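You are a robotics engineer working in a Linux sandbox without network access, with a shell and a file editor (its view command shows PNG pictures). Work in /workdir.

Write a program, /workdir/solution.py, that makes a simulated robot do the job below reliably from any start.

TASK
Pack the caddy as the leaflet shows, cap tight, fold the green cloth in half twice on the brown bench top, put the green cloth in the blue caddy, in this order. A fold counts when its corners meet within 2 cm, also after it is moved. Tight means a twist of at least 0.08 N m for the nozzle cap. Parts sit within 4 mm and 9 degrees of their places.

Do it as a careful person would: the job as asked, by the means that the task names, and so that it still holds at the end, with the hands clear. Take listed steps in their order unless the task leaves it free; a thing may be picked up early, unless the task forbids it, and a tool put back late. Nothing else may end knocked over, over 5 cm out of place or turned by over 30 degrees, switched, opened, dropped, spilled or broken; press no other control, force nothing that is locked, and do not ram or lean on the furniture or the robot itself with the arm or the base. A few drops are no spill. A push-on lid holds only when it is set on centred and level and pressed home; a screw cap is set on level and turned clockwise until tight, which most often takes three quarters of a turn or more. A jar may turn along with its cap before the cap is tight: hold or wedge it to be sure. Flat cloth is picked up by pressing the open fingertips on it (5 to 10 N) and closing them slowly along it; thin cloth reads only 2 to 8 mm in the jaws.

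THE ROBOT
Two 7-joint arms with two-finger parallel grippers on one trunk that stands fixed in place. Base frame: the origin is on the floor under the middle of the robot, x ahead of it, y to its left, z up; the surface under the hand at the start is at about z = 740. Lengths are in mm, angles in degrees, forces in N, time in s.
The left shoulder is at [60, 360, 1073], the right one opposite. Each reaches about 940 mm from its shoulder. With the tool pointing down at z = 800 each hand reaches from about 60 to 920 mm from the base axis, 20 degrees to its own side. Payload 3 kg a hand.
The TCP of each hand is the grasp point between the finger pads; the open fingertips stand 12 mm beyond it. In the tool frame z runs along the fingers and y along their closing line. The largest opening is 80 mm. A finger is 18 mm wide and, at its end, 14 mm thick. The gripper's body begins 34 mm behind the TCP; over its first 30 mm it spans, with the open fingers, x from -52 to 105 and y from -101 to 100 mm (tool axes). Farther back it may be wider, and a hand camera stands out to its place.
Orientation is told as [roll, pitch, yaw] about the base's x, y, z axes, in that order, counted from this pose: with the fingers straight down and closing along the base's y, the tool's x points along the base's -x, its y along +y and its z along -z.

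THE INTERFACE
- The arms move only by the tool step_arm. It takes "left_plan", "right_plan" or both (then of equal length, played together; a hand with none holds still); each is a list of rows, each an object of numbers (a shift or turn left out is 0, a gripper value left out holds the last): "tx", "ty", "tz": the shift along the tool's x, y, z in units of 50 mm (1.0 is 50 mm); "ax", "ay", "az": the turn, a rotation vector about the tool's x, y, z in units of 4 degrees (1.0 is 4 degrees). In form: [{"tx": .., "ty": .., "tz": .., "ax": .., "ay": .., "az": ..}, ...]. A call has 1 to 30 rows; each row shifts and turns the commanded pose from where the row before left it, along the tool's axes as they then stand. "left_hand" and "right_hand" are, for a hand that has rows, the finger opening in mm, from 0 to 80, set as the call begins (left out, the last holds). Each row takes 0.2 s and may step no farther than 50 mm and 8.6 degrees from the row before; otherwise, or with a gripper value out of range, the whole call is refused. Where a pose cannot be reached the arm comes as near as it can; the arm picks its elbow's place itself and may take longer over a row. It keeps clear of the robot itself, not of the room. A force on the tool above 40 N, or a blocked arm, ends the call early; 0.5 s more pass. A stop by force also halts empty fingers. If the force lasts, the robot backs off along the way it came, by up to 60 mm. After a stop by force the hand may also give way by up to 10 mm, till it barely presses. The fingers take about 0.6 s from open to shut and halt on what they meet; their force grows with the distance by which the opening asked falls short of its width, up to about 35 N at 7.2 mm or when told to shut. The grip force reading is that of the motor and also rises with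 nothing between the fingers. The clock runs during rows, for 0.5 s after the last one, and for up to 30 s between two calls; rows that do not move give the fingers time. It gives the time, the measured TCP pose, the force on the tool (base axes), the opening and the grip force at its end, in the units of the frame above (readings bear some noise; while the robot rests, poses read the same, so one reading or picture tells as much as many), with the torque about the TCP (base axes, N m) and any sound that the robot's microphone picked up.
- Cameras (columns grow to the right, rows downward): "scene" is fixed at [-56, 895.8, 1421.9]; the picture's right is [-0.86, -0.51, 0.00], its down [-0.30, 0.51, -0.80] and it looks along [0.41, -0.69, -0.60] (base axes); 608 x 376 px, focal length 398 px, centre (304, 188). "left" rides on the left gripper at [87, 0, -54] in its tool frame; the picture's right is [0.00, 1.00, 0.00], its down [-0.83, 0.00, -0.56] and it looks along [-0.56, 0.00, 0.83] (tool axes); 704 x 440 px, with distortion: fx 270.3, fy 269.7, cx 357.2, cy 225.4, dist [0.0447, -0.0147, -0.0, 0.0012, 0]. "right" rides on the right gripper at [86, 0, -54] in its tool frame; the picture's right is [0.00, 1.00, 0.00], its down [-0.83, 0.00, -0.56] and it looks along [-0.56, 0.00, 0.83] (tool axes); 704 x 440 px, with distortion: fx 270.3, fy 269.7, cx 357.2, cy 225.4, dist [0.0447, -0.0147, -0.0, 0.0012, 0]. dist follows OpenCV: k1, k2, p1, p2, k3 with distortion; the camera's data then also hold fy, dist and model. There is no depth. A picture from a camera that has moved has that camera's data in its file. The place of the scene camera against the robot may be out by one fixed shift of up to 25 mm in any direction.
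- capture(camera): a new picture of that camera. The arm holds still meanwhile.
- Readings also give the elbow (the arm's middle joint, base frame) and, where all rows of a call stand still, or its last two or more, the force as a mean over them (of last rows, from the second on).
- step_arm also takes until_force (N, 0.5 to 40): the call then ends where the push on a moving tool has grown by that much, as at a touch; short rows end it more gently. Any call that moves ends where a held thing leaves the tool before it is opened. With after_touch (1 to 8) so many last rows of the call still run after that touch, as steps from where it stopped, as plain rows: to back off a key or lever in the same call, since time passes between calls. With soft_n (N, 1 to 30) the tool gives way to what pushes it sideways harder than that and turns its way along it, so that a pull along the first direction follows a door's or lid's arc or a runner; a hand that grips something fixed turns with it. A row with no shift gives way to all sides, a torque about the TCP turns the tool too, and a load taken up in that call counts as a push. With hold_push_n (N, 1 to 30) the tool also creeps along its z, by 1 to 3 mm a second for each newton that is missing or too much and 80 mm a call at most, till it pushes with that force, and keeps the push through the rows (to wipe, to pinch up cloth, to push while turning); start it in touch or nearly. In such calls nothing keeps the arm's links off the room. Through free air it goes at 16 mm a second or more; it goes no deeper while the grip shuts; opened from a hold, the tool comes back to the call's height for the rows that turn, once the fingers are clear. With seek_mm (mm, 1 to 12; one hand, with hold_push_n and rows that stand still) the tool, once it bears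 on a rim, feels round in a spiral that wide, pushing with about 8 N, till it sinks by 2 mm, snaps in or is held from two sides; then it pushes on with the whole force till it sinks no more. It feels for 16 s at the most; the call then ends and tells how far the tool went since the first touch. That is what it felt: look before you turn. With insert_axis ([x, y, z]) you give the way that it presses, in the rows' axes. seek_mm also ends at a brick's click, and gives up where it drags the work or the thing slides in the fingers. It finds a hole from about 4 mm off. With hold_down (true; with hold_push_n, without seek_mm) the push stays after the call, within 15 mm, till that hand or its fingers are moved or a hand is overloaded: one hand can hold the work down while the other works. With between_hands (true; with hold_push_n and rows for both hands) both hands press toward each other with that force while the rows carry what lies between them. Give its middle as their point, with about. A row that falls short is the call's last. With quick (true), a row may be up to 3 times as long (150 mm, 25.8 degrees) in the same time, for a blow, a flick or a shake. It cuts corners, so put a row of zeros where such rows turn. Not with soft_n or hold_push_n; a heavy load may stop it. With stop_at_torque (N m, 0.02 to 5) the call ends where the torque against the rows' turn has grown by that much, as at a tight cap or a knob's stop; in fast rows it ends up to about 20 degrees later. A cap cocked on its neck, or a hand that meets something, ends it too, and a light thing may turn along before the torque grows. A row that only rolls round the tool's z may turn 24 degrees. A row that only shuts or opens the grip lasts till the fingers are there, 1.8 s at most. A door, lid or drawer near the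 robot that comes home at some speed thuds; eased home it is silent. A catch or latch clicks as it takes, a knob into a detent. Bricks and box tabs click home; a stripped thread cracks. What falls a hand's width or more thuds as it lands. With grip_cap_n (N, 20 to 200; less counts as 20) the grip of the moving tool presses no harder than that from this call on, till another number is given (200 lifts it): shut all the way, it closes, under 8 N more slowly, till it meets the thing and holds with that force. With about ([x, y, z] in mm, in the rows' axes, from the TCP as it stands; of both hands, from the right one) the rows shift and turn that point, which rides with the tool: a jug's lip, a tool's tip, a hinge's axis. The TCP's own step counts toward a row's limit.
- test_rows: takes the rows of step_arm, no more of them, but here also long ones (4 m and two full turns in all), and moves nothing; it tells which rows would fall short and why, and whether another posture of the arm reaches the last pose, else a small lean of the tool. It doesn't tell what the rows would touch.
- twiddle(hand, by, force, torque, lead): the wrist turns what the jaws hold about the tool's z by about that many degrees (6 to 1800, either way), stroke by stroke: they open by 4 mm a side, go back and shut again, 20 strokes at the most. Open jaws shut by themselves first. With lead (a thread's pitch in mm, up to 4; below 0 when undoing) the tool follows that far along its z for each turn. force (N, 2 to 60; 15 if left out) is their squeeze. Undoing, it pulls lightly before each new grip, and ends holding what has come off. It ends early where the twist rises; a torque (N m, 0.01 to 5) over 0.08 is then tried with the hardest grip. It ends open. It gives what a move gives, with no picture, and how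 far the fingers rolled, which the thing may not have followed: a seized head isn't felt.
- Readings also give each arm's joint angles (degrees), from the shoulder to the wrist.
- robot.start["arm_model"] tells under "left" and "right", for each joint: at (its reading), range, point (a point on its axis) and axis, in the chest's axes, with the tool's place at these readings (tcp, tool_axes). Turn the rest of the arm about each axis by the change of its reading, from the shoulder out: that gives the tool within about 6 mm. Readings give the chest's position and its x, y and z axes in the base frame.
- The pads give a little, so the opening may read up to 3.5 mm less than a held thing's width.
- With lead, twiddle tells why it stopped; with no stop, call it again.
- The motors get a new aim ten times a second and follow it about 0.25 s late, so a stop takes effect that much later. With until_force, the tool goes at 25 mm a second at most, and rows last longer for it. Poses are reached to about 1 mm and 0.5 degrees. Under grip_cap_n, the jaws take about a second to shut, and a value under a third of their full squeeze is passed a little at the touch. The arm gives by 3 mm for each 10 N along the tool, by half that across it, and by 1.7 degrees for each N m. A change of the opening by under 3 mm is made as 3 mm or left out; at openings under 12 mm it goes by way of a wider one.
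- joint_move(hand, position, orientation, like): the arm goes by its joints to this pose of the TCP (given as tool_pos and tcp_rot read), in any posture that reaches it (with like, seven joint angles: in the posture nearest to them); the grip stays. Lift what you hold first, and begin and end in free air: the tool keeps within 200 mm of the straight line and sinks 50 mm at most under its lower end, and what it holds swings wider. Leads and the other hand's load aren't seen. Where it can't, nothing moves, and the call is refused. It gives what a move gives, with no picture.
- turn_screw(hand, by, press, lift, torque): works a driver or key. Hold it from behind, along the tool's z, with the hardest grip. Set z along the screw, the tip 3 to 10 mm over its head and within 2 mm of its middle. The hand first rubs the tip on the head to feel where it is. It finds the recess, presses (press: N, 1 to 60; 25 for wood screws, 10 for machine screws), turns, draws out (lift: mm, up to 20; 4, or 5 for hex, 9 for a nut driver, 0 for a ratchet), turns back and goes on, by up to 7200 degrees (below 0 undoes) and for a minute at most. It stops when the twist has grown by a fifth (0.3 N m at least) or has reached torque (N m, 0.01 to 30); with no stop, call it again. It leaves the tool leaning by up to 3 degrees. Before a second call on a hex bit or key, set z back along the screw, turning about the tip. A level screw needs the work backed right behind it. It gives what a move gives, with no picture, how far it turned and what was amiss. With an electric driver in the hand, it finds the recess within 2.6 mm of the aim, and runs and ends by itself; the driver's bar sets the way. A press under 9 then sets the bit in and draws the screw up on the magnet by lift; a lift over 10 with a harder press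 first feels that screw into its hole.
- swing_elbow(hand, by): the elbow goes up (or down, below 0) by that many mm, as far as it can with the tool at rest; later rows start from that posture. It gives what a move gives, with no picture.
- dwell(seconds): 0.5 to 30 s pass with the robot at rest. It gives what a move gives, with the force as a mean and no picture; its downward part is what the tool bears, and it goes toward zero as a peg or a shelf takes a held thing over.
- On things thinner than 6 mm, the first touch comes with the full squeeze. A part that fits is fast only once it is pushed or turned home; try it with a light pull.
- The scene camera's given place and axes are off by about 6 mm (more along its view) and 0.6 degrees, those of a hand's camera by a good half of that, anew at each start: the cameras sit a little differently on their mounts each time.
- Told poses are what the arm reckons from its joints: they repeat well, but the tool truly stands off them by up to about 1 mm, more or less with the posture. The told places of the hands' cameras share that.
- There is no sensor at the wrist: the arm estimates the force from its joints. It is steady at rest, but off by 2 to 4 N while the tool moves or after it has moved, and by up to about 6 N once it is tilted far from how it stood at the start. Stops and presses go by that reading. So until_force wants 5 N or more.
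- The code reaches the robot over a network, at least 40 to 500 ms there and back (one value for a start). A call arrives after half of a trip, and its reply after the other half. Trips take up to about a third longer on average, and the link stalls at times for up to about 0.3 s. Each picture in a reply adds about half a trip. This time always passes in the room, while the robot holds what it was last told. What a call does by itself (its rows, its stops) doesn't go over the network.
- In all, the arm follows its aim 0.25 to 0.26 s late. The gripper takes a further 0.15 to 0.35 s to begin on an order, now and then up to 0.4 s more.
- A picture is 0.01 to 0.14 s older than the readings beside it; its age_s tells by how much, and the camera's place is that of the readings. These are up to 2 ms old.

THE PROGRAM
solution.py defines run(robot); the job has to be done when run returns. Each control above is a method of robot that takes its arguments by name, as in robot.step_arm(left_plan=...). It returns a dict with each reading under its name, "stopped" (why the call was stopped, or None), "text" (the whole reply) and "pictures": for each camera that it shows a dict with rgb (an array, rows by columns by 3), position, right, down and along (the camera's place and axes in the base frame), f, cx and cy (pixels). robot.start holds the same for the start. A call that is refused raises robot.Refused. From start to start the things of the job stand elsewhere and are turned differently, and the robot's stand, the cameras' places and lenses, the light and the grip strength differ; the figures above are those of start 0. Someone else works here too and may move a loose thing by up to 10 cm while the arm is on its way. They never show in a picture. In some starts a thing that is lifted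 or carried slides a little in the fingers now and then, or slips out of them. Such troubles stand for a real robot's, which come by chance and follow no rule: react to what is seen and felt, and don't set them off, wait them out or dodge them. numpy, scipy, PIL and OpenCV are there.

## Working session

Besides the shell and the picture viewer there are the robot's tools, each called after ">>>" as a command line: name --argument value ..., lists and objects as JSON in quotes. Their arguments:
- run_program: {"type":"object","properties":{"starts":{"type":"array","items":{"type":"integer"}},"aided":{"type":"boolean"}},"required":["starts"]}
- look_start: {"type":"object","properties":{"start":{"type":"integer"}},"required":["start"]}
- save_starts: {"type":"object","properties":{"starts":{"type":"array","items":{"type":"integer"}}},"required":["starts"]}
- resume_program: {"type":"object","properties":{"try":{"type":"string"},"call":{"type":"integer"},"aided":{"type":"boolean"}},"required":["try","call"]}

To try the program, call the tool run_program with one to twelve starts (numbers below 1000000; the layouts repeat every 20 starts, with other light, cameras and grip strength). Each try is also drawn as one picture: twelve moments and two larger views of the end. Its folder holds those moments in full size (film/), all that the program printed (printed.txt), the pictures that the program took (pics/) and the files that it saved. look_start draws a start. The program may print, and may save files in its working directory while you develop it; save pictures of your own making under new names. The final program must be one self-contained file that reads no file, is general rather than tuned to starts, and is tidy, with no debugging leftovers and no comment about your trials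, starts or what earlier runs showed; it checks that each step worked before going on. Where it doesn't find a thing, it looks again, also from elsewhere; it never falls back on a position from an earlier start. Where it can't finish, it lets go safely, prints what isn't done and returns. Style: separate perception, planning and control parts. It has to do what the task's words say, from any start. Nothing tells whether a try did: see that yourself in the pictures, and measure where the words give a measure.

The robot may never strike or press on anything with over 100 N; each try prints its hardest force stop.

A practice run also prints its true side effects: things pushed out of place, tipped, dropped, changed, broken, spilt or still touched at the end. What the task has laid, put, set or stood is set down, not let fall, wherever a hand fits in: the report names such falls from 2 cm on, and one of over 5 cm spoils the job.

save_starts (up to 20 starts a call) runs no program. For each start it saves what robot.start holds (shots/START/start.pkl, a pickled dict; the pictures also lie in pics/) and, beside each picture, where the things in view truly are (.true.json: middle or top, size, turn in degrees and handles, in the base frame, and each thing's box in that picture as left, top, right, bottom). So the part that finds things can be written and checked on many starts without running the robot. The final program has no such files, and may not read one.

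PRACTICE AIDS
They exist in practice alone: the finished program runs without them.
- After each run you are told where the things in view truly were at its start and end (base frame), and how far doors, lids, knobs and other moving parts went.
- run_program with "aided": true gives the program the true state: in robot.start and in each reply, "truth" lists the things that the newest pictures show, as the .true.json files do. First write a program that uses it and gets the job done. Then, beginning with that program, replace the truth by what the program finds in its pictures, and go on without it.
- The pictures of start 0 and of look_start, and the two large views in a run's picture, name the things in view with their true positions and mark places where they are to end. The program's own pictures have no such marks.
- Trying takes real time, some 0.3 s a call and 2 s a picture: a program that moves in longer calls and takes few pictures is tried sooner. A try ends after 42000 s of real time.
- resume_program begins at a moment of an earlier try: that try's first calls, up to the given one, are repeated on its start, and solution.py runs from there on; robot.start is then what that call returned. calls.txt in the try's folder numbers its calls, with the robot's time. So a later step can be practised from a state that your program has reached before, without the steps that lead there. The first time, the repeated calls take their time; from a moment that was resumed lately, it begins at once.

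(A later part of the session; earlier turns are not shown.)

```bash
cd /workdir; cat src/a_geometry.py src/e_control.py src/c_sight.py src/z_run.py
```

```text
"""Pack the caddy as the leaflet shows, fold the green cloth in half twice and lay it in the caddy.

Parts: geometry, models, perception, planning, control, and the job itself.
Lengths are in mm, angles in degrees, places in the base frame.
"""
import contextlib
import copy
import functools
import itertools
from collections import namedtuple

import cv2
import numpy as np
from scipy.spatial import ConvexHull, cKDTree
from scipy.spatial.transform import Rotation

# ======================================================================================
# Geometry
# ======================================================================================

X, Y, UP = np.eye(3)
TOOL_DOWN = np.diag([-1.0, 1.0, -1.0])
norm = np.linalg.norm


def vec(*values):
    return np.array(values, float)


def unit(v):
    return v / np.maximum(norm(v, axis=-1, keepdims=True), 1e-9)


def flat(v):
    return np.asarray(v, float) * [1, 1, 0]


def heading(v):
    return np.degrees(np.arctan2(v[1], v[0]))


def direction(angle):
    return vec(np.cos(np.radians(angle)), np.sin(np.radians(angle)), 0)


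def wrap(angle, period=360):
    return (angle + period / 2) % period - period / 2


def rotation(vector):
    """Matrix of a rotation vector given in degrees."""
    return cv2.Rodrigues(np.radians(np.asarray(vector, float)))[0]


def rotation_vector(matrix):
    return np.degrees(cv2.Rodrigues(matrix)[0].ravel())


def turn(axis, angle):
    return rotation(unit(axis) * angle)


def blend(first, second, share):
    return first @ rotation(rotation_vector(first.T @ second) * share)


def tool_axes(yaw, tilt=0):
    """Fingers down at this yaw; a positive tilt leans the wrist toward the camera's side."""
    return turn(UP, yaw) @ TOOL_DOWN @ turn(Y, -tilt)


class Pose:
    """A place p and axes R (as columns). `a @ b` chains two poses or carries points."""

    def __init__(self, p=(0, 0, 0), R=np.eye(3)):
        self.p, self.R = np.array(p, float), R

    def __matmul__(self, other):
        if isinstance(other, Pose):
            return Pose(self.p + self.R @ other.p, self.R @ other.R)
        return self.p + np.asarray(other, float) @ self.R.T

    def __add__(self, shift):
        return Pose(self.p + shift, self.R)

    def inverse(self):
        return Pose(-self.p @ self.R, self.R.T)

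    def back(self, distance):
        return self + self.R[:, 2] * -distance

    def at_height(self, z):
        return self + UP * (z - self.p[2])

    def toward(self, other, share):
        return Pose(self.p + (other.p - self.p) * share, blend(self.R, other.R, share))

    def steps_to(self, other, length, angle):
        """Poses up to the other one, no more than this length and angle apart."""
        count = max(norm(other.p - self.p) / length, norm(rotation_vector(self.R.T @ other.R)) / angle, 1)
        count = int(np.ceil(count))
        return [self.toward(other, k / count) for k in range(1, count + 1)]

# ======================================================================================
# Control
# ======================================================================================


class Trouble(Exception):
    """A step went wrong; it may be tried again."""


class Slipped(Trouble):
    """The held thing has left the fingers."""


class OutOfReach(Trouble):
    """The arm came only near to a pose."""


class Body:
    """The robot's arms and cameras, driven by poses."""

    def __init__(self, robot):
        self.robot, self.reading = robot, robot.start
        self.arms = {hand: Arm(robot.start, hand) for hand in HANDS}
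        self.mounts = {hand: Pose() for hand in HANDS}
        self.aim = {hand: self.pose(hand) for hand in HANDS}

    def pose(self, hand):
        angles = Rotation.from_euler("xyz", self.reading[hand + "_tcp_rot"], degrees=True)
        return Pose(self.reading[hand + "_tool_pos"], angles.as_matrix() @ TOOL_DOWN)

    def joints(self, hand):
        return np.array(self.reading[hand + "_joint angles"], float)

    def opening(self, hand):
        return self.reading[hand + "_grip_width"]

    def look(self, hand):
        picture = self.robot.capture(camera=hand)["pictures"][hand]
        return View(picture, self.mounts[hand], self.pose(hand), self.opening(hand))

    def call(self, control, hands, **arguments):
        """Uses a control that leaves the hands wherever it ends."""
        try:
            self.reading = getattr(self.robot, control)(**arguments)
        except self.robot.Refused as refusal:
            raise Trouble(f"{control} was refused: {refusal}")
        self.aim.update({hand: self.pose(hand) for hand in hands})

    def rows(self, ways, length, angle):
        """Equally many rows for each hand, through the poses of its way."""
        here, rows = {hand: self.aim[hand] for hand in ways}, {hand: [] for hand in ways}
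        for poses in zip(*ways.values()):
            count = max(len(here[hand].steps_to(pose, length, angle)) for hand, pose in zip(ways, poses))
            for hand, pose in zip(ways, poses):
                stops = [here[hand].toward(pose, k / count) for k in range(count + 1)]
                for step in (a.inverse() @ b for a, b in zip(stops, stops[1:])):
                    numbers = [*step.p / 50, *rotation_vector(step.R) / 4]
                    rows[hand].append(dict(zip(("tx", "ty", "tz", "ax", "ay", "az"), map(float, numbers))))
                here[hand] = pose
        return rows

    def move(self, ways, length=45, angle=8, opening=None, rest=0, **options):
        """Leads the hands through their ways together. True if that ended early at the touch asked for."""
        rows = {hand: plan + [{}] * rest for hand, plan in self.rows(ways, length, angle).items()}
        if opening is not None:
            options.update({hand + "_hand": float(opening) for hand in ways})
        for first in range(0, len(next(iter(rows.values()))), 30):
            self.call("step_arm", ways, **{hand + "_plan": rows[hand][first:first + 30] for hand in ways}, **options)
            stopped = self.reading["stopped"]
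            if stopped and "left the tool" in stopped:
                raise Slipped("the held thing left the fingers")
            if stopped and "until_force" in options and ("as was asked" in stopped or "its limit" in stopped):
                return True
            if stopped:
                raise Trouble(stopped)
            if "out of reach" in self.reading["text"]:
                raise OutOfReach("a pose was out of reach")
        for hand, way in ways.items():
            if "hold_push_n" not in options and norm(self.aim[hand].p - way[-1].p) < 8:
                self.aim[hand] = way[-1]
        return False

    def go(self, hand, *poses, **options):
        return self.move({hand: poses}, **options)

    def exactly(self, hand, pose):
        """The aim under which the hand, which stands a little off its aim, comes to the pose."""
        now, aim = self.pose(hand), self.aim[hand]
        return Pose(pose.p + aim.p - now.p, aim.R @ now.R.T @ pose.R)

    def grip(self, hands, opening, rest=2, **options):
        """Sets the fingers. A jolt as they meet a thing stops the call, so it is given once more."""
        try:
            self.move({hand: [self.aim[hand]] for hand in hands}, opening=opening, rest=rest, **options)
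        except Trouble:
            self.move({hand: [self.aim[hand]] for hand in hands}, opening=opening, rest=rest, **options)

    def withdraw(self, hand, *poses):
        """Goes through the poses into free air, as far as the arm can."""
        for pose in poses:
            with contextlib.suppress(OutOfReach):
                self.go(hand, pose, length=30)

    def enter(self, hand, route):
        """Takes the hand from free air to the first pose of a route, in the route's posture."""
        first = route.way[0]
        if route.by_rows:
            self.go(hand, first)
            return
        self.withdraw(hand, hub(self.aim[hand]))
        angles = Rotation.from_matrix(first.R @ TOOL_DOWN).as_euler("xyz", degrees=True)
        self.call("joint_move", [hand], hand=hand, position=first.p.tolist(), orientation=angles.tolist(),
                  like=route.joints.tolist())

    def enter_any(self, hand, routes):
        """Enters the first of the routes that the robot takes, and gives its index."""
        for k, route in enumerate(routes[:6]):
            try:
                self.enter(hand, route if k == 0 else route._replace(by_rows=False))
                return k
            except Trouble:
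                continue
        raise Trouble("the arm found no way there")

    def reach(self, hand, pose):
        """From free air to another pose in free air."""
        arm, state = self.arms[hand], (self.joints(hand), self.aim[hand])
        routes = arm.routes([[pose]], *state, by_rows_only=True)[0]
        if not routes or routes[0].cost > 3:
            routes = arm.routes([[hub(pose), pose]], *state)[0]
        if len(routes[self.enter_any(hand, routes)].way) > 1:
            self.go(hand, pose)

    def look_from(self, hand, eye, yaw, target):
        self.reach(hand, viewpoint(self.arms[hand], eye, yaw, target))
        return self.look(hand)

    def park(self, hand):
        pose = Pose(PARKING[hand], tool_axes(0))
        if len(self.aim[hand].steps_to(pose, 20, 10)) > 1:
            self.reach(hand, pose)


Bench = namedtuple("Bench", "near left")


def around(mask, distance):
    return cv2.distanceTransform(np.uint8(~mask), cv2.DIST_L2, 5) <= distance


def closed(mask, radius):
    return ~around(~around(mask, radius), radius)


class TopView:
    """Pictures of the bench redrawn as seen from straight above, one cell a millimetre, x down and y across."""

    ORIGIN, SIZE = vec(130, -420, 0), (960, 1220)

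    def __init__(self, views, level=BENCH + 2):
        points = np.stack(np.meshgrid(*map(np.arange, self.SIZE), [level], indexing="ij"), -1)[:, :, 0] + self.ORIGIN
        total, count = 0, 0
        for view in views:
            clear = np.ones(view.rgb.shape[:2], np.uint8)
            for shape, pose in view.blockers:
                for solid in shape.solids:
                    cv2.fillConvexPoly(clear, cv2.convexHull(np.int32(view.pixels(pose @ solid.corners))), 0)
            pixels = view.pixels(points)
            seen = view.within(pixels) & (view.sample(pixels, cv2.erode(clear, np.ones((9, 9)))) > 0)
            total = total + seen[..., None] * view.sample(pixels, np.dstack([view.chroma, view.rgb[..., 1]]))
            count = count + seen
        self.eye, self.seen, self.x = views[0].pose.p, count > 0, points[..., 0]
        self.redness, self.yellowness, self.brightness = np.moveaxis(total / np.maximum(count, 1)[..., None], 2, 0)
        self.greenness = (self.yellowness - self.redness) / 2
        green = (self.greenness > 0.22) & (self.yellowness > 0.09) & (self.redness < -0.12)
        _, labels, stats, middles = cv2.connectedComponentsWithStats(np.uint8(green))
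        areas = stats[:, cv2.CC_STAT_AREA]
        self.green = green & ((areas > 15) & (areas < 8000))[labels]
        self.squares = middles[(areas > 250) & (areas < 2500)]

    def cloth_outline(self, bench):
        """Points round the patch with the most green squares, and which of them lie where the sight ends."""
        checked = closed(self.green, 9)
        stripes = checked & ~around(self.green, 3) & self.seen
        if stripes.sum() < 300:
            raise Trouble("the cloth is not to be seen")
        redness, yellowness, brightness = (np.median(values[stripes])
                                           for values in (self.redness, self.yellowness, self.brightness))
        on_brown = (self.redness < redness + 0.15) & (self.yellowness > yellowness - 0.13)
        over_floor = self.greenness > (yellowness - redness) / 2 - 0.045
        pale = np.where(self.x > bench.near + 3, on_brown, over_floor) & around(self.green, 20) & self.seen
        pale &= self.brightness > 0.5 * brightness
        mask = cv2.morphologyEx(np.uint8(checked | pale), cv2.MORPH_OPEN, np.ones((3, 3))) > 0
        contour = max(cv2.findContours(np.uint8(closed(mask, 10)), cv2.RETR_EXTERNAL, cv2.CHAIN_APPROX_NONE)[0],
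                      key=lambda line: sum(cv2.pointPolygonTest(line, tuple(p), False) > 0 for p in self.squares))
        y, x = contour[:, 0].T
        return np.c_[x, y, 0 * x] + self.ORIGIN, around(~self.seen, 3)[x, y]

    def agrees(self, earlier, place, slack):
        """Whether the green squares round a place lie where they lay in an earlier view."""
        x, y = np.maximum((place - self.ORIGIN)[:2].astype(int) - 150, 0)
        now, before = (mask[x:x + 300, y:y + 300] for mask in (self.green & earlier.seen, around(earlier.green, slack)))
        return now.sum() > 1000 and before[now].mean() > 0.9

    def bench(self, caddy):
        """The x of the brown top's near edge and the y of its left edge."""
        def last_brown(redness, seen):
            profile = np.array([np.percentile(line[shown], 80) if shown.sum() > 60 else np.nan
                                for line, shown in zip(redness, seen)])
            drops = np.nan_to_num(profile[:-6] - profile[6:])
            if drops.max() < 0.07:
                raise Trouble("the bench's edge is not to be seen")
            return drops.argmax() + 3

        x, y = (caddy.p - self.ORIGIN)[:2].astype(int)
        maps = cv2.GaussianBlur(self.redness, (0, 0), 1.5), ~around(~self.seen, 6) & ~around(self.green, 22)
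        edge = x - last_brown(*(values[x::-1, y + 170:y + 600] for values in maps))
        left = y + 400 + last_brown(*(values[edge + 10:x + 350, y + 400:].T for values in maps))
        return Bench(*self.ORIGIN[:2] + (edge, left))


def corner(outline, first, second):
    """The corner of an outline toward two directions, by the sides that meet there."""
    a, b = outline @ first, outline @ second
    tip = np.argmax(a + b)
    sides = [np.append(along[(np.abs(along[tip] - along) < 16) & (np.abs(across[tip] - across - 19) < 14)], along[tip])
             for along, across in ((a, b), (b, a))]
    return first * np.percentile(sides[0], 65) + second * np.percentile(sides[1], 65)


class Cloth:
    """The cloth as a four-cornered patch.

    Its long side runs along `ahead`. corners[end, side]: 1 is the end ahead and the side to the left, -1 the other.
    """

    def __init__(self, top, outline, ahead, bench):
        _, size, angle = cv2.minAreaRect(np.float32(outline[:, :2]))
        along = max([direction(angle + 90 * k) for k in range(4) if size[k % 2] > max(size) - 55], key=ahead.dot)
        self.top, self.corners = top, {}
        for end, side in itertools.product((-1, 1), repeat=2):
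            point = corner(outline, along * end, np.cross(UP, along) * side)
            droop = DROOP * max(bench.near - point[0], 0)
            point = point + flat(point - top.eye) * droop / (top.eye[2] - BENCH)
            self.corners[end, side] = point - X * droop * DROOP / 2
        self.overhang = bench.near - min(point[0] for point in self.corners.values())
        length, width = (sum(key[k] * point for key, point in self.corners.items()) / 2 for k in (0, 1))
        self.centre, self.size = sum(self.corners.values()) / 4, vec(norm(length), norm(width))
        self.ahead = unit(length + np.cross(width, UP))
        self.fullness = cv2.contourArea(np.float32(outline[:, :2])) / self.size.prod()

    def unroll(self, end, lengths):
        """An end that hangs down is seen short: its corners are set by the usual lengths of the sides."""
        for side, length in zip((-1, 1), lengths):
            reach = self.corners[end, side] - self.corners[-end, side]
            self.corners[end, side] = self.corners[end, side] + unit(reach) * np.clip(length - norm(reach), -3, 11)
        self.centre = sum(self.corners.values()) / 4

    def measures(self, size):
        return (np.abs(self.size - size) < 35).all() and 0.82 < self.fullness < 1.15

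    def middle_of(self, end):
        return (self.corners[end, -1] + self.corners[end, 1]) / 2


def run(robot):
    body, scene = Body(robot), Scene()
    packer, folder = Packer(body, scene), Folder(body, scene)
    if not packer.run():
        print("Not done: packing the caddy (" + ", ".join(packer.undone()) + "), folding the cloth, stowing it.")
    elif not folder.run():
        print("Not done:", "folding the cloth, stowing it." if folder.folds < 2 else "stowing the cloth.")
    else:
        print("Done.")
    for hand in HANDS:
        with contextlib.suppress(Trouble):
            body.park(hand)
```

```bash
cd /workdir; cat src/f_packing.py
```

```text
# ======================================================================================
# The job: packing
# ======================================================================================

HAND = "right"
TIGHT = 0.14
OVERVIEWS = ((500, -150), (400, -50), (620, -250), (550, 50), (450, -350))
SURVEY = (((-110, -170, 320), 0, (-50, -170, 20)), ((-20, 20, 320), -45, (60, -120, 20)),
          ((170, -170, 330), 90, (170, -170, 20)), ((20, -380, 300), 80, (50, -200, 20)))
SECOND_SURVEY = (((-80, 120, 340), 0, (0, 120, 0)), ((150, 60, 340), 45, (200, 100, 0)),
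                 ((-60, -330, 320), 0, (30, -330, 0)), ((200, -330, 330), 90, (230, -280, 0)))
SPOTS = ((0, 0), (55, 0), (-55, 0), (0, 45), (0, -45))
CORNER_SPOTS = ((85, 70), (-85, 70), (0, 75), (85, 0), (-85, 0))
SOCKET_DEPTH = INSERT_TOP - FLOOR
PECKS = [(0, 0)] + sorted(itertools.product(np.arange(-4, 5) * 1.6, (0, 1.4, -1.4)), key=lambda p: np.hypot(p[0], 3 * p[1]))


class Packer:
    """Puts the parts into the caddy in the leaflet's order, and screws the cap tight."""

    def __init__(self, body, scene):
        self.body, self.scene = body, scene
        self.held, self.tight, self.failed = None, False, []

    def undone(self):
        return [name for name in PARTS if not self.scene.seated(name) or (name == "cap" and not self.tight)]

    def overview(self):
        for x, y in OVERVIEWS:
            view = self.body.look_from(HAND, vec(x, y, 1230), 0, vec(x - 70, y, BENCH))
            caddy, quality = find_caddy(view)
            if quality > 0.6:
                return view, caddy
        raise Trouble("the caddy is not to be seen")

    def survey(self):
        """Looks at the caddy and the bench beside it from several sides, and finds what stands there."""
        body, scene = self.body, self.scene
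        body.grip([HAND], 80, rest=0)
        view, caddy = self.overview()
        views = [view]
        for stations in (SURVEY, SECOND_SURVEY):
            views += [body.look_from(HAND, caddy.p + eye, yaw, caddy.p + target) for eye, yaw, target in stations]
            mount, seen, quality = calibrate(views, caddy, scene.bodies("caddy", "leaflet"))
            if quality < 0.45:
                raise Trouble("the caddy is not where it was")
            body.mounts[HAND], scene.poses["caddy"] = mount, seen
            finder = Finder(scene, [view.mounted(body.mounts[HAND]) for view in views])
            finder.fixture("rack")
            missing = [name for name in ("leaflet", *PARTS)
                       if not (finder.part if name in PARTS else finder.fixture)(name)]
            if not missing:
                scene.clutter = finder.clutter()
                self.tight &= scene.seated("cap")
                return
        raise Trouble(f"the {missing[0]} is not to be seen")

    def planner(self, name, *without):
        body, obstacles = self.body, Obstacles(self.scene.clouds(name, *without), self.scene.poses["caddy"])
        return PartPlanner(body.arms[HAND], body.joints(HAND), body.aim[HAND], obstacles, PARTS[name], self.failed)

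    def spots(self, offsets):
        return [self.scene.poses["caddy"] @ (COMPARTMENT + (x, y, 0)) for x, y in offsets]

    def sight(self, name, frame):
        """The part's frame as the hand's camera sees it now; it must be about where it was."""
        scene, part = self.scene, PARTS[name]
        scene.poses[name], view = frame, self.body.look(HAND)
        seen, quality = best_fit(scene.refit(name, view, reaches=reaches) for reaches in ((4, 3, 2), (10, 6, 3, 2)))
        if quality < 0.5:
            others = [scene.refit(name, view, shift, (8, 5, 3, 2)) for shift in grid((-10, 11), (-10, 11), 5)]
            seen, quality = best_fit([(seen, quality)] + [(pose, merit - 0.1) for pose, merit in others])
        if quality < 0.35 or norm(seen @ part.middle - frame @ part.middle) > 12:
            raise Trouble(f"the {name} is not where it was")
        scene.poses[name] = seen
        return seen

    def take(self, name, transfers):
        """Picks the part up by the best transfer that the arm enters, and gives that transfer."""
        body = self.body
        if not transfers:
            raise Trouble(f"the hand finds no way to take the {name}")
        transfer = transfers[body.enter_any(HAND, [transfer.route for transfer in transfers])]
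        grasp, pick = transfer.grasp, transfer.pick
        body.go(HAND, *way_in(pick.tool)[:2], opening=pick.opening, length=30)
        frame = self.sight(name, pick.frame)
        self.failed.append(pick.tool)
        touched = body.go(HAND, (frame @ grasp.pose).back(35), length=6, until_force=12)
        if not touched:
            frame = self.sight(name, frame)
            tool = body.exactly(HAND, frame @ grasp.pose)
            touched = body.go(HAND, tool.back(28), tool, length=6, until_force=12)
        if touched:
            raise Trouble(f"the hand met something on its way to the {name}")
        body.grip([HAND], 0, rest=3)
        if not grasp.width - 6 < body.opening(HAND) < grasp.width + 3:
            body.grip([HAND], pick.opening)
            raise Trouble(f"the fingers did not close on the {name}")
        del self.scene.poses[name]
        self.held = name, pick._replace(frame=frame), grasp
        body.go(HAND, tool + UP * 30, length=8)
        body.go(HAND, aloft(tool, load_of(PARTS[name], grasp)), length=25)
        self.failed.pop()
        return transfer

    def watch_grasp(self, earlier):
        """Sees how the held part sits in the fingers; gives the picture and the grasp."""
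        view, (name, origin, grasp) = self.body.look(HAND), self.held
        if self.body.opening(HAND) < grasp.width / 2:
            raise Slipped(f"the {name} has left the fingers")
        grasp = refine_grasp(view, PARTS[name], grasp, earlier)
        self.held = name, origin, grasp
        return view.among([(PARTS[name].shape, view.tool @ grasp.pose.inverse())]), grasp

    def bring(self, place):
        """Carries the held part over a place; gives a picture from there and the grasp."""
        start, (name, _, grasp) = self.body.aim[HAND], self.held
        self.body.go(HAND, aloft(place.tool, load_of(PARTS[name], grasp)) + UP * 10, length=35)
        return self.watch_grasp(start)

    def follow_caddy(self, view):
        """Sights the caddy, if enough of it is in the picture; it must be about where it was."""
        if match_edges(view.among(self.scene.bodies("caddy")), CADDY, self.scene.poses["caddy"], 2).weights.sum() > 120:
            seen, quality = self.scene.refit("caddy", view)
            if quality < 0.45:
                raise Trouble("the caddy is not where it was")
            self.scene.shift_caddy(seen)

    def let_go(self, name, frame, opening):
        """Leaves the part in this frame and takes the hand away; gives a picture taken on the way."""
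        body = self.body
        body.grip([HAND], opening)
        self.held, self.scene.poses[name], tool = None, frame, body.aim[HAND]
        if name == "cap" and self.cap_on_neck():
            # The ribbed cap can cling to a pad; rocking the open hand sheds it.
            body.go(HAND, tool @ Pose(R=turn(Y, 28 if tool.R[2, 0] < 0.25 else -28)), tool, angle=5)
        out = way_out(tool)
        body.go(HAND, out[0], length=12)
        view = body.look(HAND)
        body.withdraw(HAND, *out[1:])
        return view

    def set_down(self, place, in_caddy=False):
        view, grasp = self.bring(place)
        if in_caddy:
            self.follow_caddy(view)
        tool = place.frame @ grasp.pose
        self.body.go(HAND, tool + UP * 30, length=25)
        self.body.go(HAND, tool + UP * 5, length=4, until_force=6)
        self.body.go(HAND, tool + UP * -1, length=1.5, until_force=6)
        self.let_go(self.held[0], place.frame, place.opening)

    def set_aside(self, name, transfers):
        self.set_down(self.take(name, transfers).place, in_caddy=True)

    def aim_at(self, name, place, height):
        """Holds the part at this height over its seat, and gives its frame and the tool's pose at the seat."""
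        twin = self.scene.seat(name).inverse() @ place.frame
        view, grasp = self.bring(place)
        self.follow_caddy(view)
        self.body.go(HAND, self.scene.seat(name) @ twin @ grasp.pose + UP * height, length=25)
        view, grasp = self.watch_grasp(view.tool)
        self.follow_caddy(view)
        return self.scene.seat(name) @ twin, self.scene.seat(name) @ twin @ grasp.pose

    def push_in(self, tool, depth):
        """Lowers the held part into a hole of this depth; where it meets the rim, it feels for the hole."""
        body = self.body
        body.go(HAND, body.exactly(HAND, tool + UP * (depth + 5)), length=8)
        centre, closing = body.exactly(HAND, tool), tool.R[:, 1]
        for k, (across, along) in enumerate(PECKS):
            aim = centre + np.cross(closing, UP) * across + closing * along
            if k:
                body.go(HAND, body.aim[HAND].at_height(aim.p[2] + depth + 4), aim + UP * (depth + 4), length=6)
            touched = body.go(HAND, aim + UP * (depth + 3), aim + UP * (depth - 8), length=1.5, until_force=6)
            if touched and k == 0:
                body.call("step_arm", [HAND], **{HAND + "_plan": [{}] * 3}, hold_push_n=8, seek_mm=4,
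                          insert_axis=(tool.R.T @ -UP).tolist())
                aim = body.aim[HAND].at_height(aim.p[2])
            if body.pose(HAND).p[2] - tool.p[2] < depth - 6:
                if body.pose(HAND).p[2] - tool.p[2] > 1.5:
                    body.go(HAND, aim + UP * 0.3, length=2.5, until_force=8)
                if body.pose(HAND).p[2] - tool.p[2] < depth - 10:
                    return
        raise Trouble(f"the {self.held[0]} does not go in")

    def insert(self, name, transfers):
        place = self.take(name, transfers).place
        frame, tool = self.aim_at(name, place, SOCKET_DEPTH + 26)
        self.push_in(tool, SOCKET_DEPTH)
        self.check_seat(name, self.let_go(name, frame, place.opening))

    def check_seat(self, name, view):
        if self.scene.refit(name, view, spread=(1, 1, 0.7, 1, 1, 2))[1] < 0.4:
            raise Trouble(f"the {name} does not show in its seat")

    def cap_on_neck(self):
        return norm(self.scene.poses["cap"].p - self.scene.seat("cap").p) < CAP_LOOSE + 4

    def set_on(self, name, transfers):
        """Sets the cap on the bottle's neck."""
        body, place, neck = self.body, self.take(name, transfers).place, BOTTLE.height - CAP_SEAT
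        frame, tool = self.aim_at(name, place, neck + 15)
        body.go(HAND, body.exactly(HAND, tool + UP * (neck + 4)), length=6)
        if not body.go(HAND, body.exactly(HAND, tool + UP * -2), length=1.2, until_force=5):
            raise Trouble("the cap did not meet the bottle")
        self.check_seat(name, self.let_go(name, frame + UP * CAP_LOOSE, place.opening))

    def tighten(self):
        """Takes the cap from above, and turns it till it is tight and down on the neck."""
        body, scene = self.body, self.scene
        tool = Pose(scene.poses["cap"].p + UP * 15, tool_axes(0))
        body.reach(HAND, hub(tool))
        body.go(HAND, tool.back(STAND_OFF), opening=44, length=30)
        cap = self.sight("cap", scene.poses["cap"])
        tool = body.exactly(HAND, tool + flat(cap.p - tool.p))
        if body.go(HAND, tool.back(35), tool, length=6, until_force=12):
            raise Trouble("the hand met something on its way to the cap")
        body.call("twiddle", [HAND], hand=HAND, by=1040, force=15, torque=TIGHT, lead=3)
        self.tight = "rose to the torque" in body.reading["text"]
        self.check_seat("cap", self.let_go("cap", scene.seat("cap"), 46))

    def boxed_in(self, name, *without):
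        planner, rest = self.planner(name, *without), self.scene.poses[name]
        return not planner.picks(rest) and not planner.makeshift_picks(rest)

    def bottle_would_bar_cap(self):
        scene, bottle = self.scene, self.scene.poses["bottle"]
        scene.poses["bottle"] = scene.seat("bottle")
        barred = self.boxed_in("cap")
        scene.poses["bottle"] = bottle
        return barred

    def make_room(self, name):
        """Sets aside a loose part that stands in the way of the hand."""
        scene, loose = self.scene, [other for other in self.undone() if other != name]
        blockers = [other for other in loose if not self.boxed_in(name, other)]
        for pair in itertools.combinations(loose, 2):
            blockers = blockers or (() if self.boxed_in(name, *pair) else pair)
        for other in blockers:
            transfers = self.planner(other).aside(scene.poses[other], self.spots(CORNER_SPOTS), scene.seat(other))
            if transfers:
                return self.set_aside(other, transfers)
        raise Trouble(f"the hand finds no way to take the {name}")

    def step(self, name):
        """Does the next thing that is needed to get the part into its seat."""
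        if name == "cap" and self.cap_on_neck():
            return self.tighten()
        early = name == "bottle" and self.bottle_would_bar_cap()
        name = "cap" if early else name
        if self.boxed_in(name):
            return self.make_room(name)
        planner, rest, goal = self.planner(name), self.scene.poses[name], self.scene.seat(name)
        transfers = [] if early else planner.direct(rest, goal)
        if not transfers or transfers[0].cost > 30:
            others = planner.aside(rest, self.spots(SPOTS), goal)
            if others and (not transfers or others[0].cost + 15 < transfers[0].cost):
                return self.set_aside(name, others)
        (self.set_on if name == "cap" else self.insert)(name, transfers)

    def recover(self, trouble):
        """Puts back what is still held, and takes the hand into free air."""
        body = self.body
        if self.held and not isinstance(trouble, Slipped) and body.opening(HAND) > 2:
            with contextlib.suppress(Trouble):
                name, origin, grasp = self.held
                body.withdraw(HAND, aloft(body.aim[HAND], load_of(PARTS[name], grasp)))
                if self.scene.freedom(name, origin.frame) is SLOTTED:
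                    tool = origin.frame @ self.bring(origin)[1].pose
                    body.go(HAND, tool + UP * 50, length=25)
                    self.push_in(tool, RACK_TOP - RACK_FLOOR)
                    self.let_go(name, origin.frame, origin.opening)
                else:
                    self.set_down(origin)
        if self.held:
            self.held = None
            body.grip([HAND], min(body.opening(HAND) + 12, 80))
        if aloft(body.aim[HAND]).p[2] > body.aim[HAND].p[2]:
            body.withdraw(HAND, *way_out(body.aim[HAND]))

    def run(self):
        """True once a survey shows every part in its seat."""
        self.body.park("left")
        for _ in range(8):
            try:
                self.survey()
                if not self.undone():
                    return True
                for _ in range(14):
                    if self.undone():
                        self.step(self.undone()[0])
            except Trouble as trouble:
                print("Packing:", trouble)
                with contextlib.suppress(Trouble):
                    self.recover(trouble)
        return False
```

```bash
cd /workdir; for f in log xc x20 x22 rp sub ld; do echo "#### $f"; cat dev/$f.py; done; cat dev/stl.sh dev/cl.sh dev/lg.sh; ls runs | tail -30
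```

```text
#### log


# ---------------- dev: logging
import os,re,time,pickle,builtins,traceback,sys
np.set_printoptions(precision=1,suppress=True,linewidth=220)
_log=open('log.txt','a',buffering=1); T0=time.time()
def log(*a): builtins.print(*a,file=_log)
def start_no():
    m=re.search(r'start(\d+)',os.getcwd()); return int(m.group(1)) if m else -1
def where(): return '>'.join(f.name for f in traceback.extract_stack() if f.filename==__file__ and f.name not in ('where','run','wrapped','call','move','go','__call__','<lambda>','traced','_run'))
def ps(T): return '%s/%s'%(np.round(T.p,1),np.round([heading(T.R[:,0]) if T.R[2,2]>.7 else heading(T.R[:,2]),np.degrees(np.arccos(np.clip(T.R[2,2],-1,1)))],1)) if T is not None else 'None'
class Spy:
    def __init__(s,r): s.r=r; s.start=dict(r.start); s.start.setdefault('arm_model',pickle.load(open('/workdir/shots/0/start.pkl','rb'))['arm_model']); s.Refused=r.Refused; s.n=0; s.k=0; s.last=r.start; s.truth=r.start.get('truth'); globals()['SPY']=s
    def __getattr__(s,name):
        def wrapped(**kw):
            try: r=getattr(s.r,name)(**kw)
            except s.r.Refused as e: log('   REFUSED',name,e); raise
            s.n+=1; s.truth=r.get('truth',s.truth)
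            if name=='capture':
                cam=kw['camera']; pic=dict(r['pictures'][cam]); pic['rgb']=cv2.imencode('.png',pic['rgb'])[1]
                pickle.dump(dict(pic=pic,cam=cam,where=where(),truth=s.truth,name=globals().get('NOW'),reading={k:v for k,v in s.last.items() if k not in('pictures','truth')},mount=[(m.p,m.R) for m in [BODY.mounts.get(cam,Pose())]][0],scene={k:(v.p,v.R) for k,v in SCENE.poses.items()}),open('v%03d.pkl'%s.k,'wb'))
                log('   #%d pic v%03d'%(s.n,s.k),where()); s.k+=1; return r
            s.last=r; hs=[h for h in HANDS if h+'_plan' in kw or kw.get('hand')==h]
            ex=[l for l in r['text'].split('\n') if l and not re.match(r'(left_|right_|time|chest|left joints|right joints|stops so far|stopped: None)',l)]
            log('   #%d %s t%.0f(%d)'%(s.n,name[:5],r['time'],time.time()-T0),where().split('>')[-1],{k:v for k,v in kw.items() if k in('until_force','hold_push_n','seek_mm')} or '',*['%s %s %s F%s w%s q%s'%(h[0],r[h+'_tool_pos'],r[h+'_tcp_rot'],r[h+'_ft_force'],r[h+'_grip_width'],np.round(r[h+'_joint angles']).astype(int).tolist()) for h in hs],ex or '')
            return r
        return wrapped
def trace(owner,name,show=None,before=None):
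    f=owner[name] if isinstance(owner,dict) else getattr(owner,name)
    def traced(*a,**k):
        if before: before(*a,**k)
        t=time.process_time()
        try: r=f(*a,**k)
        except Exception as e: log('!!',name,type(e).__name__,e); raise
        if show: log(name,show(r,*a,**k),'[%.1fs]'%(time.process_time()-t))
        return r
    if isinstance(owner,dict): owner[name]=traced
    else: setattr(owner,name,traced)
TN={'bottle':'square bottle','cap':'nozzle cap','brush':'round brush','pencil':'flat pencil','first pad':'clamp pad','second pad':'clamp pad','caddy':'blue caddy','leaflet':'leaflet'}
def tru(name,pose):
    if not SPY.truth or name not in TN or pose is None: return ''
    c=pose@(PARTS[name].middle if name in PARTS else UP*21); ts=[t for t in SPY.truth if t['name']==TN[name] and 'centre' in t]
    if not ts: return 'unseen'
    t=min(ts,key=lambda t:norm(c-t['centre'])); return 'err %s true %s yaw %s tilt %s'%(c-t['centre'],t['centre'],t['yaw'],t['tilt'])
dd=lambda T:'(%d,%d)'%(wrap(heading(T.R[:,1])-90),round(np.degrees(np.arctan2(-T.R[2,0],-T.R[2,2]))))
def show_plan(r,*a,**k): return 'NONE' if not r else 'n%d c%.0f w%.0f/%d %s %s rows %s'%(len(r),r[0].cost,r[0].grasp.width,r[0].pick.opening,dd(r[0].pick.tool),dd(r[0].place.tool),r[0].route.by_rows)
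G=globals()
trace(PartPlanner,'direct',show_plan); trace(PartPlanner,'aside',show_plan)
trace(Scene,'refit',lambda r,s,n,*a,**k:'%s %s q%.2f %s'%(n,ps(r[0]),r[1],tru(n,r[0])))
trace(G,'refine_grasp',lambda r,v,p,g,e:'d %s %s'%((r.pose.inverse()@g.pose).p,tru(NOW,v.tool@r.pose.inverse())))
trace(G,'calibrate',lambda r,*a:'%s %s %s q%.2f'%(r[0].p,np.round(rotation_vector(r[0].R),2).tolist(),ps(r[1]),r[2]))
trace(Packer,'take',None,lambda s,n,t:(G.update(NOW=n),log('== TAKE',n)))
trace(Finder,'enter',lambda r,s,n,p,q,least=0:'%s %s q%.2f %s'%(n,ps(p),q,tru(n,p) if n in PARTS else ''))
trace(Packer,'recover',None,lambda s,t:log('== RECOVER',t))
trace(Body,'__init__',None,lambda s,r:G.update(BODY=s)); trace(Scene,'__init__',None,lambda s:G.update(SCENE=s))
_run=run
def run(robot):
    try: _run(Spy(robot))
    except Exception: log(traceback.format_exc()); builtins.print('CRASH',traceback.format_exc()[-200:])
def restore(run,k,body,scene):
    d=pickle.load(open('/workdir/runs/%s/v%03d.pkl'%(run,k),'rb')); body.mounts[d['cam']]=Pose(*d['mount']); scene.poses.update({n:Pose(*v) for n,v in d['scene'].items()})
def truths(*names): log('TRUTH',[(t['name'],t.get('centre'),t.get('yaw'),t.get('tilt')) for t in SPY.truth or [] if any(n in t['name'] for n in names)])
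#### xc

# ---------------- dev: cloth only
def own():
    t=[t for t in SPY.truth or [] if t['name']=='green cloth']
    return np.array(t[0]['own_corners']) if t else None
def spr(c): return round(norm(c[:,None]-c[None],axis=2).max(),1)
def show_cloth(c,F):
    o=own(); 
    if o is None: return 'size %s'%c.size
    e=[(p-o[norm(flat(o)-p,axis=1).argmin()])[:2].round().astype(int).tolist() for p in c.corners.values() if norm(flat(o)-p,axis=1).min()<30]
    s='size %s full %.2f centre %s head %.1f err %s own %s'%(c.size,c.fullness,c.centre[:2],heading(c.ahead),e,o.round().astype(int).tolist())
    if c.measures(STRIP): s+=' FOLD1 %s'%[(o[i]-o[j])[:2].round().astype(int).tolist() for i in range(4) for j in range(4) if norm(o[i]-o[j])<100 and o[i,2]>o[j,2]]
    if c.measures(PACKET): i=np.argsort(o[:,2]); s+=' SPREAD %s %s'%(spr(o),(o[i]-o[i[0]])[1:].round().astype(int).tolist())
    return s
def sd(d,k): return 'NONE' if not d else 'c%.0f n%d %s '%(d[0].cost,len(d),np.round(d[0].label) if d[0].label else '')+' '.join('%s%.0f%s%s'%(h[0],r.cost,dd(r.way[k]),r.way[k].p.round().astype(int)) for h,r in d[0].routes.items())
trace(Folder,'find_cloth',show_cloth)
trace(Folder,'prepare',lambda r,F:'%s err %s'%(F.bench,np.array(F.bench)-F.scene.poses['caddy'].p[:2]-(-175,645)))
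trace(Folder,'far_corners',lambda r,F:'%s own %s'%(r,own().round().astype(int).tolist()))
trace(Folder,'clamp',lambda r,F,c,d:'w %s own %s'%([F.body.opening(h) for h in HANDS],own().round().astype(int).tolist()))
trace(ClothPlanner,'first_fold',lambda r,*a,**k:sd(r,2)); trace(ClothPlanner,'second_fold',lambda r,*a,**k:sd(r,9)); trace(ClothPlanner,'stowing',lambda r,*a,**k:sd(r,13))
trace(ClothPlanner,'shoves',lambda s,*a:'NONE' if not s else 'c%.0f %s %s->%s to %s %.0f'%(s[0].cost,s[0].hand,dd(s[0].route.way[1]),dd(s[0].route.way[-1]),s[0].after.p.round(),heading(s[0].after.R[:,0])))
trace(Folder,'recover',None,lambda s:log('== RECOVER'))
#### x20
def _run(robot):
    body,scene=Body(robot),Scene(); P=Packer(body,scene); body.park('left'); view,caddy=P.overview()
    views=[view]+[body.look_from(HAND,caddy.p+e,y,caddy.p+t) for e,y,t in SURVEY[:2]]
    body.mounts[HAND],scene.poses['caddy'],q=calibrate(views,caddy)
    for k in PARTS: scene.poses[k]=scene.seat(k)
    F=Folder(body,scene)
    rec=F.recover
    def stop():
        rec(); G['NT']=G.get('NT',0)+1
        if NT>=3: raise SystemExit
    F.recover=stop
    try: print('RESULT',F.run(),spr(own()))
    except SystemExit: print('gave up')
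#### x22
# corner traces
def st(tag):
    o=own()
    if o is None or spr(o)>110: return
    if 'IDX' not in G: G['IDX']=np.argsort(o[:,2])
    i=IDX; log('ST',tag,'L1',o[i[0]].round().astype(int).tolist(),(o[i[1:]]-o[i[0]]).round().astype(int).tolist(),spr(o))
_move=Body.move
def move(s,*a,**k):
    try: return _move(s,*a,**k)
    finally:
        w=where().split('>')
        if not {'reach','enter','park'}&set(w): st('>'.join(w[-2:]))
Body.move=move
#### rp
exec(open('/workdir/dev/ld.py').read())
import re
class RR: pass
dd=lambda T:'(%d,%d)'%(wrap(heading(T.R[:,1])-90),round(np.degrees(np.arctan2(-T.R[2,0],-T.R[2,2]))))
def sd(d,k): return 'NONE' if not d else 'c%.0f n%d %s '%(d[0].cost,len(d),np.round(d[0].label) if d[0].label else '')+' '.join('%s%.0f%s%s'%(h[0],r.cost,dd(r.way[k]),r.way[k].p.round().astype(int)) for h,r in d[0].routes.items())
def ss(s): return 'NONE' if not s else 'c%.0f %s %s->%s to %s %.0f'%(s[0].cost,s[0].hand,dd(s[0].route.way[1]),dd(s[0].route.way[-1]),s[0].after.p.round(),heading(s[0].after.R[:,0]))
def views(run,what): return [f for f in sorted(glob.glob('/workdir/runs/%s/v*.pkl'%run)) if what in load(f)['where']]
def own(d): return np.array([t for t in d['truth'] if t['name']=='green cloth'][0]['own_corners'])
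def folder(f,folds,ahead=X):
    d=rec(f); r=RR(); r.start=dict(d['reading']); r.start['arm_model']=load('/workdir/shots/0/start.pkl')['arm_model']; sc=Scene(); sc.poses.update(d['scene'])
    F=Folder(Body(r),sc); m=re.search(r'near=np.float64\(([\d.]+)\), left=np.float64\(([\d.]+)',open(os.path.dirname(f)+'/log.txt').read()); F.bench=Bench(*map(float,m.groups())); F.folds=folds
    top=TopView([d['view']],BENCH+2+folds); return F,Cloth(top,top.cloth_outline(F.bench)[0],ahead,F.bench),d
#### sub
def sub(f,a,b):
    s=open(f).read(); assert s.count(a)==1,(f,a[:60],s.count(a)); open(f,'w').write(s.replace(a,b))
A,B,C,D,E,F,G,Z=['/workdir/src/%s.py'%n for n in('a_geometry','b_models','c_perception','d_planning','e_control','f_packing','g_folding','z_run')]
def between(f,a,b,new):
    s=open(f).read(); i=s.index(a); j=s.index(b,i) if b else len(s); open(f,'w').write(s[:i]+new+s[j:])
T='/workdir/src/d_two_hands.py'; S='/workdir/src/c_sight.py'
#### ld
import glob,pickle,os,sys,time
for _f in sorted(glob.glob('/workdir/src/[a-y]_*.py')): exec(compile(open(_f).read(),_f,'exec'))
np.set_printoptions(precision=2,suppress=True,linewidth=200)
def load(f): return pickle.load(open(f,'rb'))
def draw(view,items,scale=3,crop=True,pad=15):
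    im=cv2.resize(view.rgb[...,::-1].clip(0,255).astype(np.uint8),None,fx=scale,fy=scale,interpolation=cv2.INTER_CUBIC); allp=[]
    for shape,pose in items:
        e=shape.visible_edges(pose.inverse()@view.pose.p); P=pose@e.points; P=P[view.shows(P)] if len(P) else P
        if not len(P): continue
        px=view.pixels(P); allp.append(px)
        for u in (px+.5)*scale-.5: cv2.circle(im,tuple(int(round(a*8)) for a in u),8,(0,255,0),-1,cv2.LINE_AA,3)
    if crop and allp:
        a=np.vstack(allp); lo=np.maximum(a.min(0)-pad,0)*scale; hi=(a.max(0)+pad)*scale; im=im[int(lo[1]):int(hi[1]),int(lo[0]):int(hi[0])]
    return im
def sheet(ims,cols,size=None,f='/workdir/dev/v.png'):
    w,h=size or (max(i.shape[1] for i in ims),max(i.shape[0] for i in ims)); out=np.zeros((-(-len(ims)//cols)*h,cols*w,3),np.uint8)
    for k,i in enumerate(ims):
        s=min(w/i.shape[1],h/i.shape[0]); i=cv2.resize(i,(min(w,int(i.shape[1]*s)),min(h,int(i.shape[0]*s))),interpolation=cv2.INTER_AREA if s<1 else cv2.INTER_CUBIC) if size else i
        out[k//cols*h:k//cols*h+i.shape[0],k%cols*w:k%cols*w+i.shape[1]]=i
    cv2.imwrite(f,out)
def rec(f):
    d=load(f); d['pic']['rgb']=cv2.imdecode(d['pic']['rgb'],1); r=d['reading']; h=d['cam']
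    if h in HANDS:
        d['tool']=Pose(r[h+'_tool_pos'],Rotation.from_euler('xyz',r[h+'_tcp_rot'],degrees=True).as_matrix()@TOOL_DOWN)
        d['view']=View(d['pic'],Pose(*d['mount']),d['tool'],r[h+'_grip_width'])
    else: d['view']=View(d['pic'])
    d['scene']={k:Pose(*v) for k,v in d['scene'].items()}; return d
#!/bin/bash
# stl.sh RUN : corner offsets at: landing, after fold 2, at the clamp, before release, end
for d in /workdir/runs/$1*; do python3 - $d <<'P'
import sys,re
L=open(sys.argv[1]+'/log.txt').read().split('\n'); S=[l for l in L if l.startswith('ST ')]
def last(tag,k=-1):
    s=[l for l in S if l.split()[1]==tag]
    return re.sub(r'\s+','',s[k].split('] ',1)[1].rsplit(' ',1)[0])[1:-1]+' '+s[k].split()[-1] if s else '-'
def l1(tag,k): 
    s=[l for l in S if l.split()[1]==tag]; return [int(v) for v in re.findall(r'-?\d+',s[k].split('L1')[1])[:2]] if s else [0,0]
a,b=l1('step>fold_strip',0),l1('step>fold_strip',-1)
f2=[l for l in L if l.startswith('second_fold')]; lean=re.findall(r',-(\d+)\)',f2[-1]) if f2 else ''
print(sys.argv[1].split('start')[1],*lean,'drag',b[0]-a[0],b[1]-a[1],'F2',last('step>fold_strip'),'| CL',last('clamp>grip'),'w',*[re.search(r'\[(.*?)\]',l).group(1).replace(', ','/') for l in L if l.startswith('clamp w')],'| END',last('stow>play'),'sh',sum(l.startswith('shoves') for l in L))
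P
done
#!/bin/bash
# cl.sh RUN pattern : cloth log
for d in /workdir/runs/$1*; do echo "-- ${d##*/}"; grep -E "^(${2:-find_cloth|first_fold|second_fold|stowing|shoves|far_corners|!!|== REC|clamp|   REFUSED})" $d/log.txt | sed -E 's/np.float64//g; s/array//g; s/ +/ /g; s/, /,/g; s/\[[0-9.]+s\]//; s/\. / /g; s/\.\]/]/g' | sed -E "${3:-}" | cut -c1-${W:-260}; done
#!/bin/bash
# lg.sh run pattern-from count : compact log
grep -v ' pic v' /workdir/runs/$1/log.txt | egrep -v "${4:-  #.* (reach|enter|withdraw|grip|overview) }" | sed -E 's/\[[0-9.]+s\]//; s/ +/ /g; s/np.float64//g; s/ q\[[-0-9, ]*\]//; s/stopped in row [0-9]* \(right hand\): //; s/\(the readings are from after the stop\); the commanded pose is now the measured one//' | grep -A${3:-30} -m1 -- "$2" | cut -c1-${W:-200}
048_start443
048_start463
048_start483
048_start503
048_start523
048_start543
049_start564
049_start566
049_start569
049_start570
049_start585
049_start592
049_start595
049_start597
049_start600
049_start603
049_start607
049_start614
050_start620
050_start621
050_start623
050_start624
050_start625
050_start626
050_start627
050_start629
050_start630
050_start632
050_start634
050_start635
```

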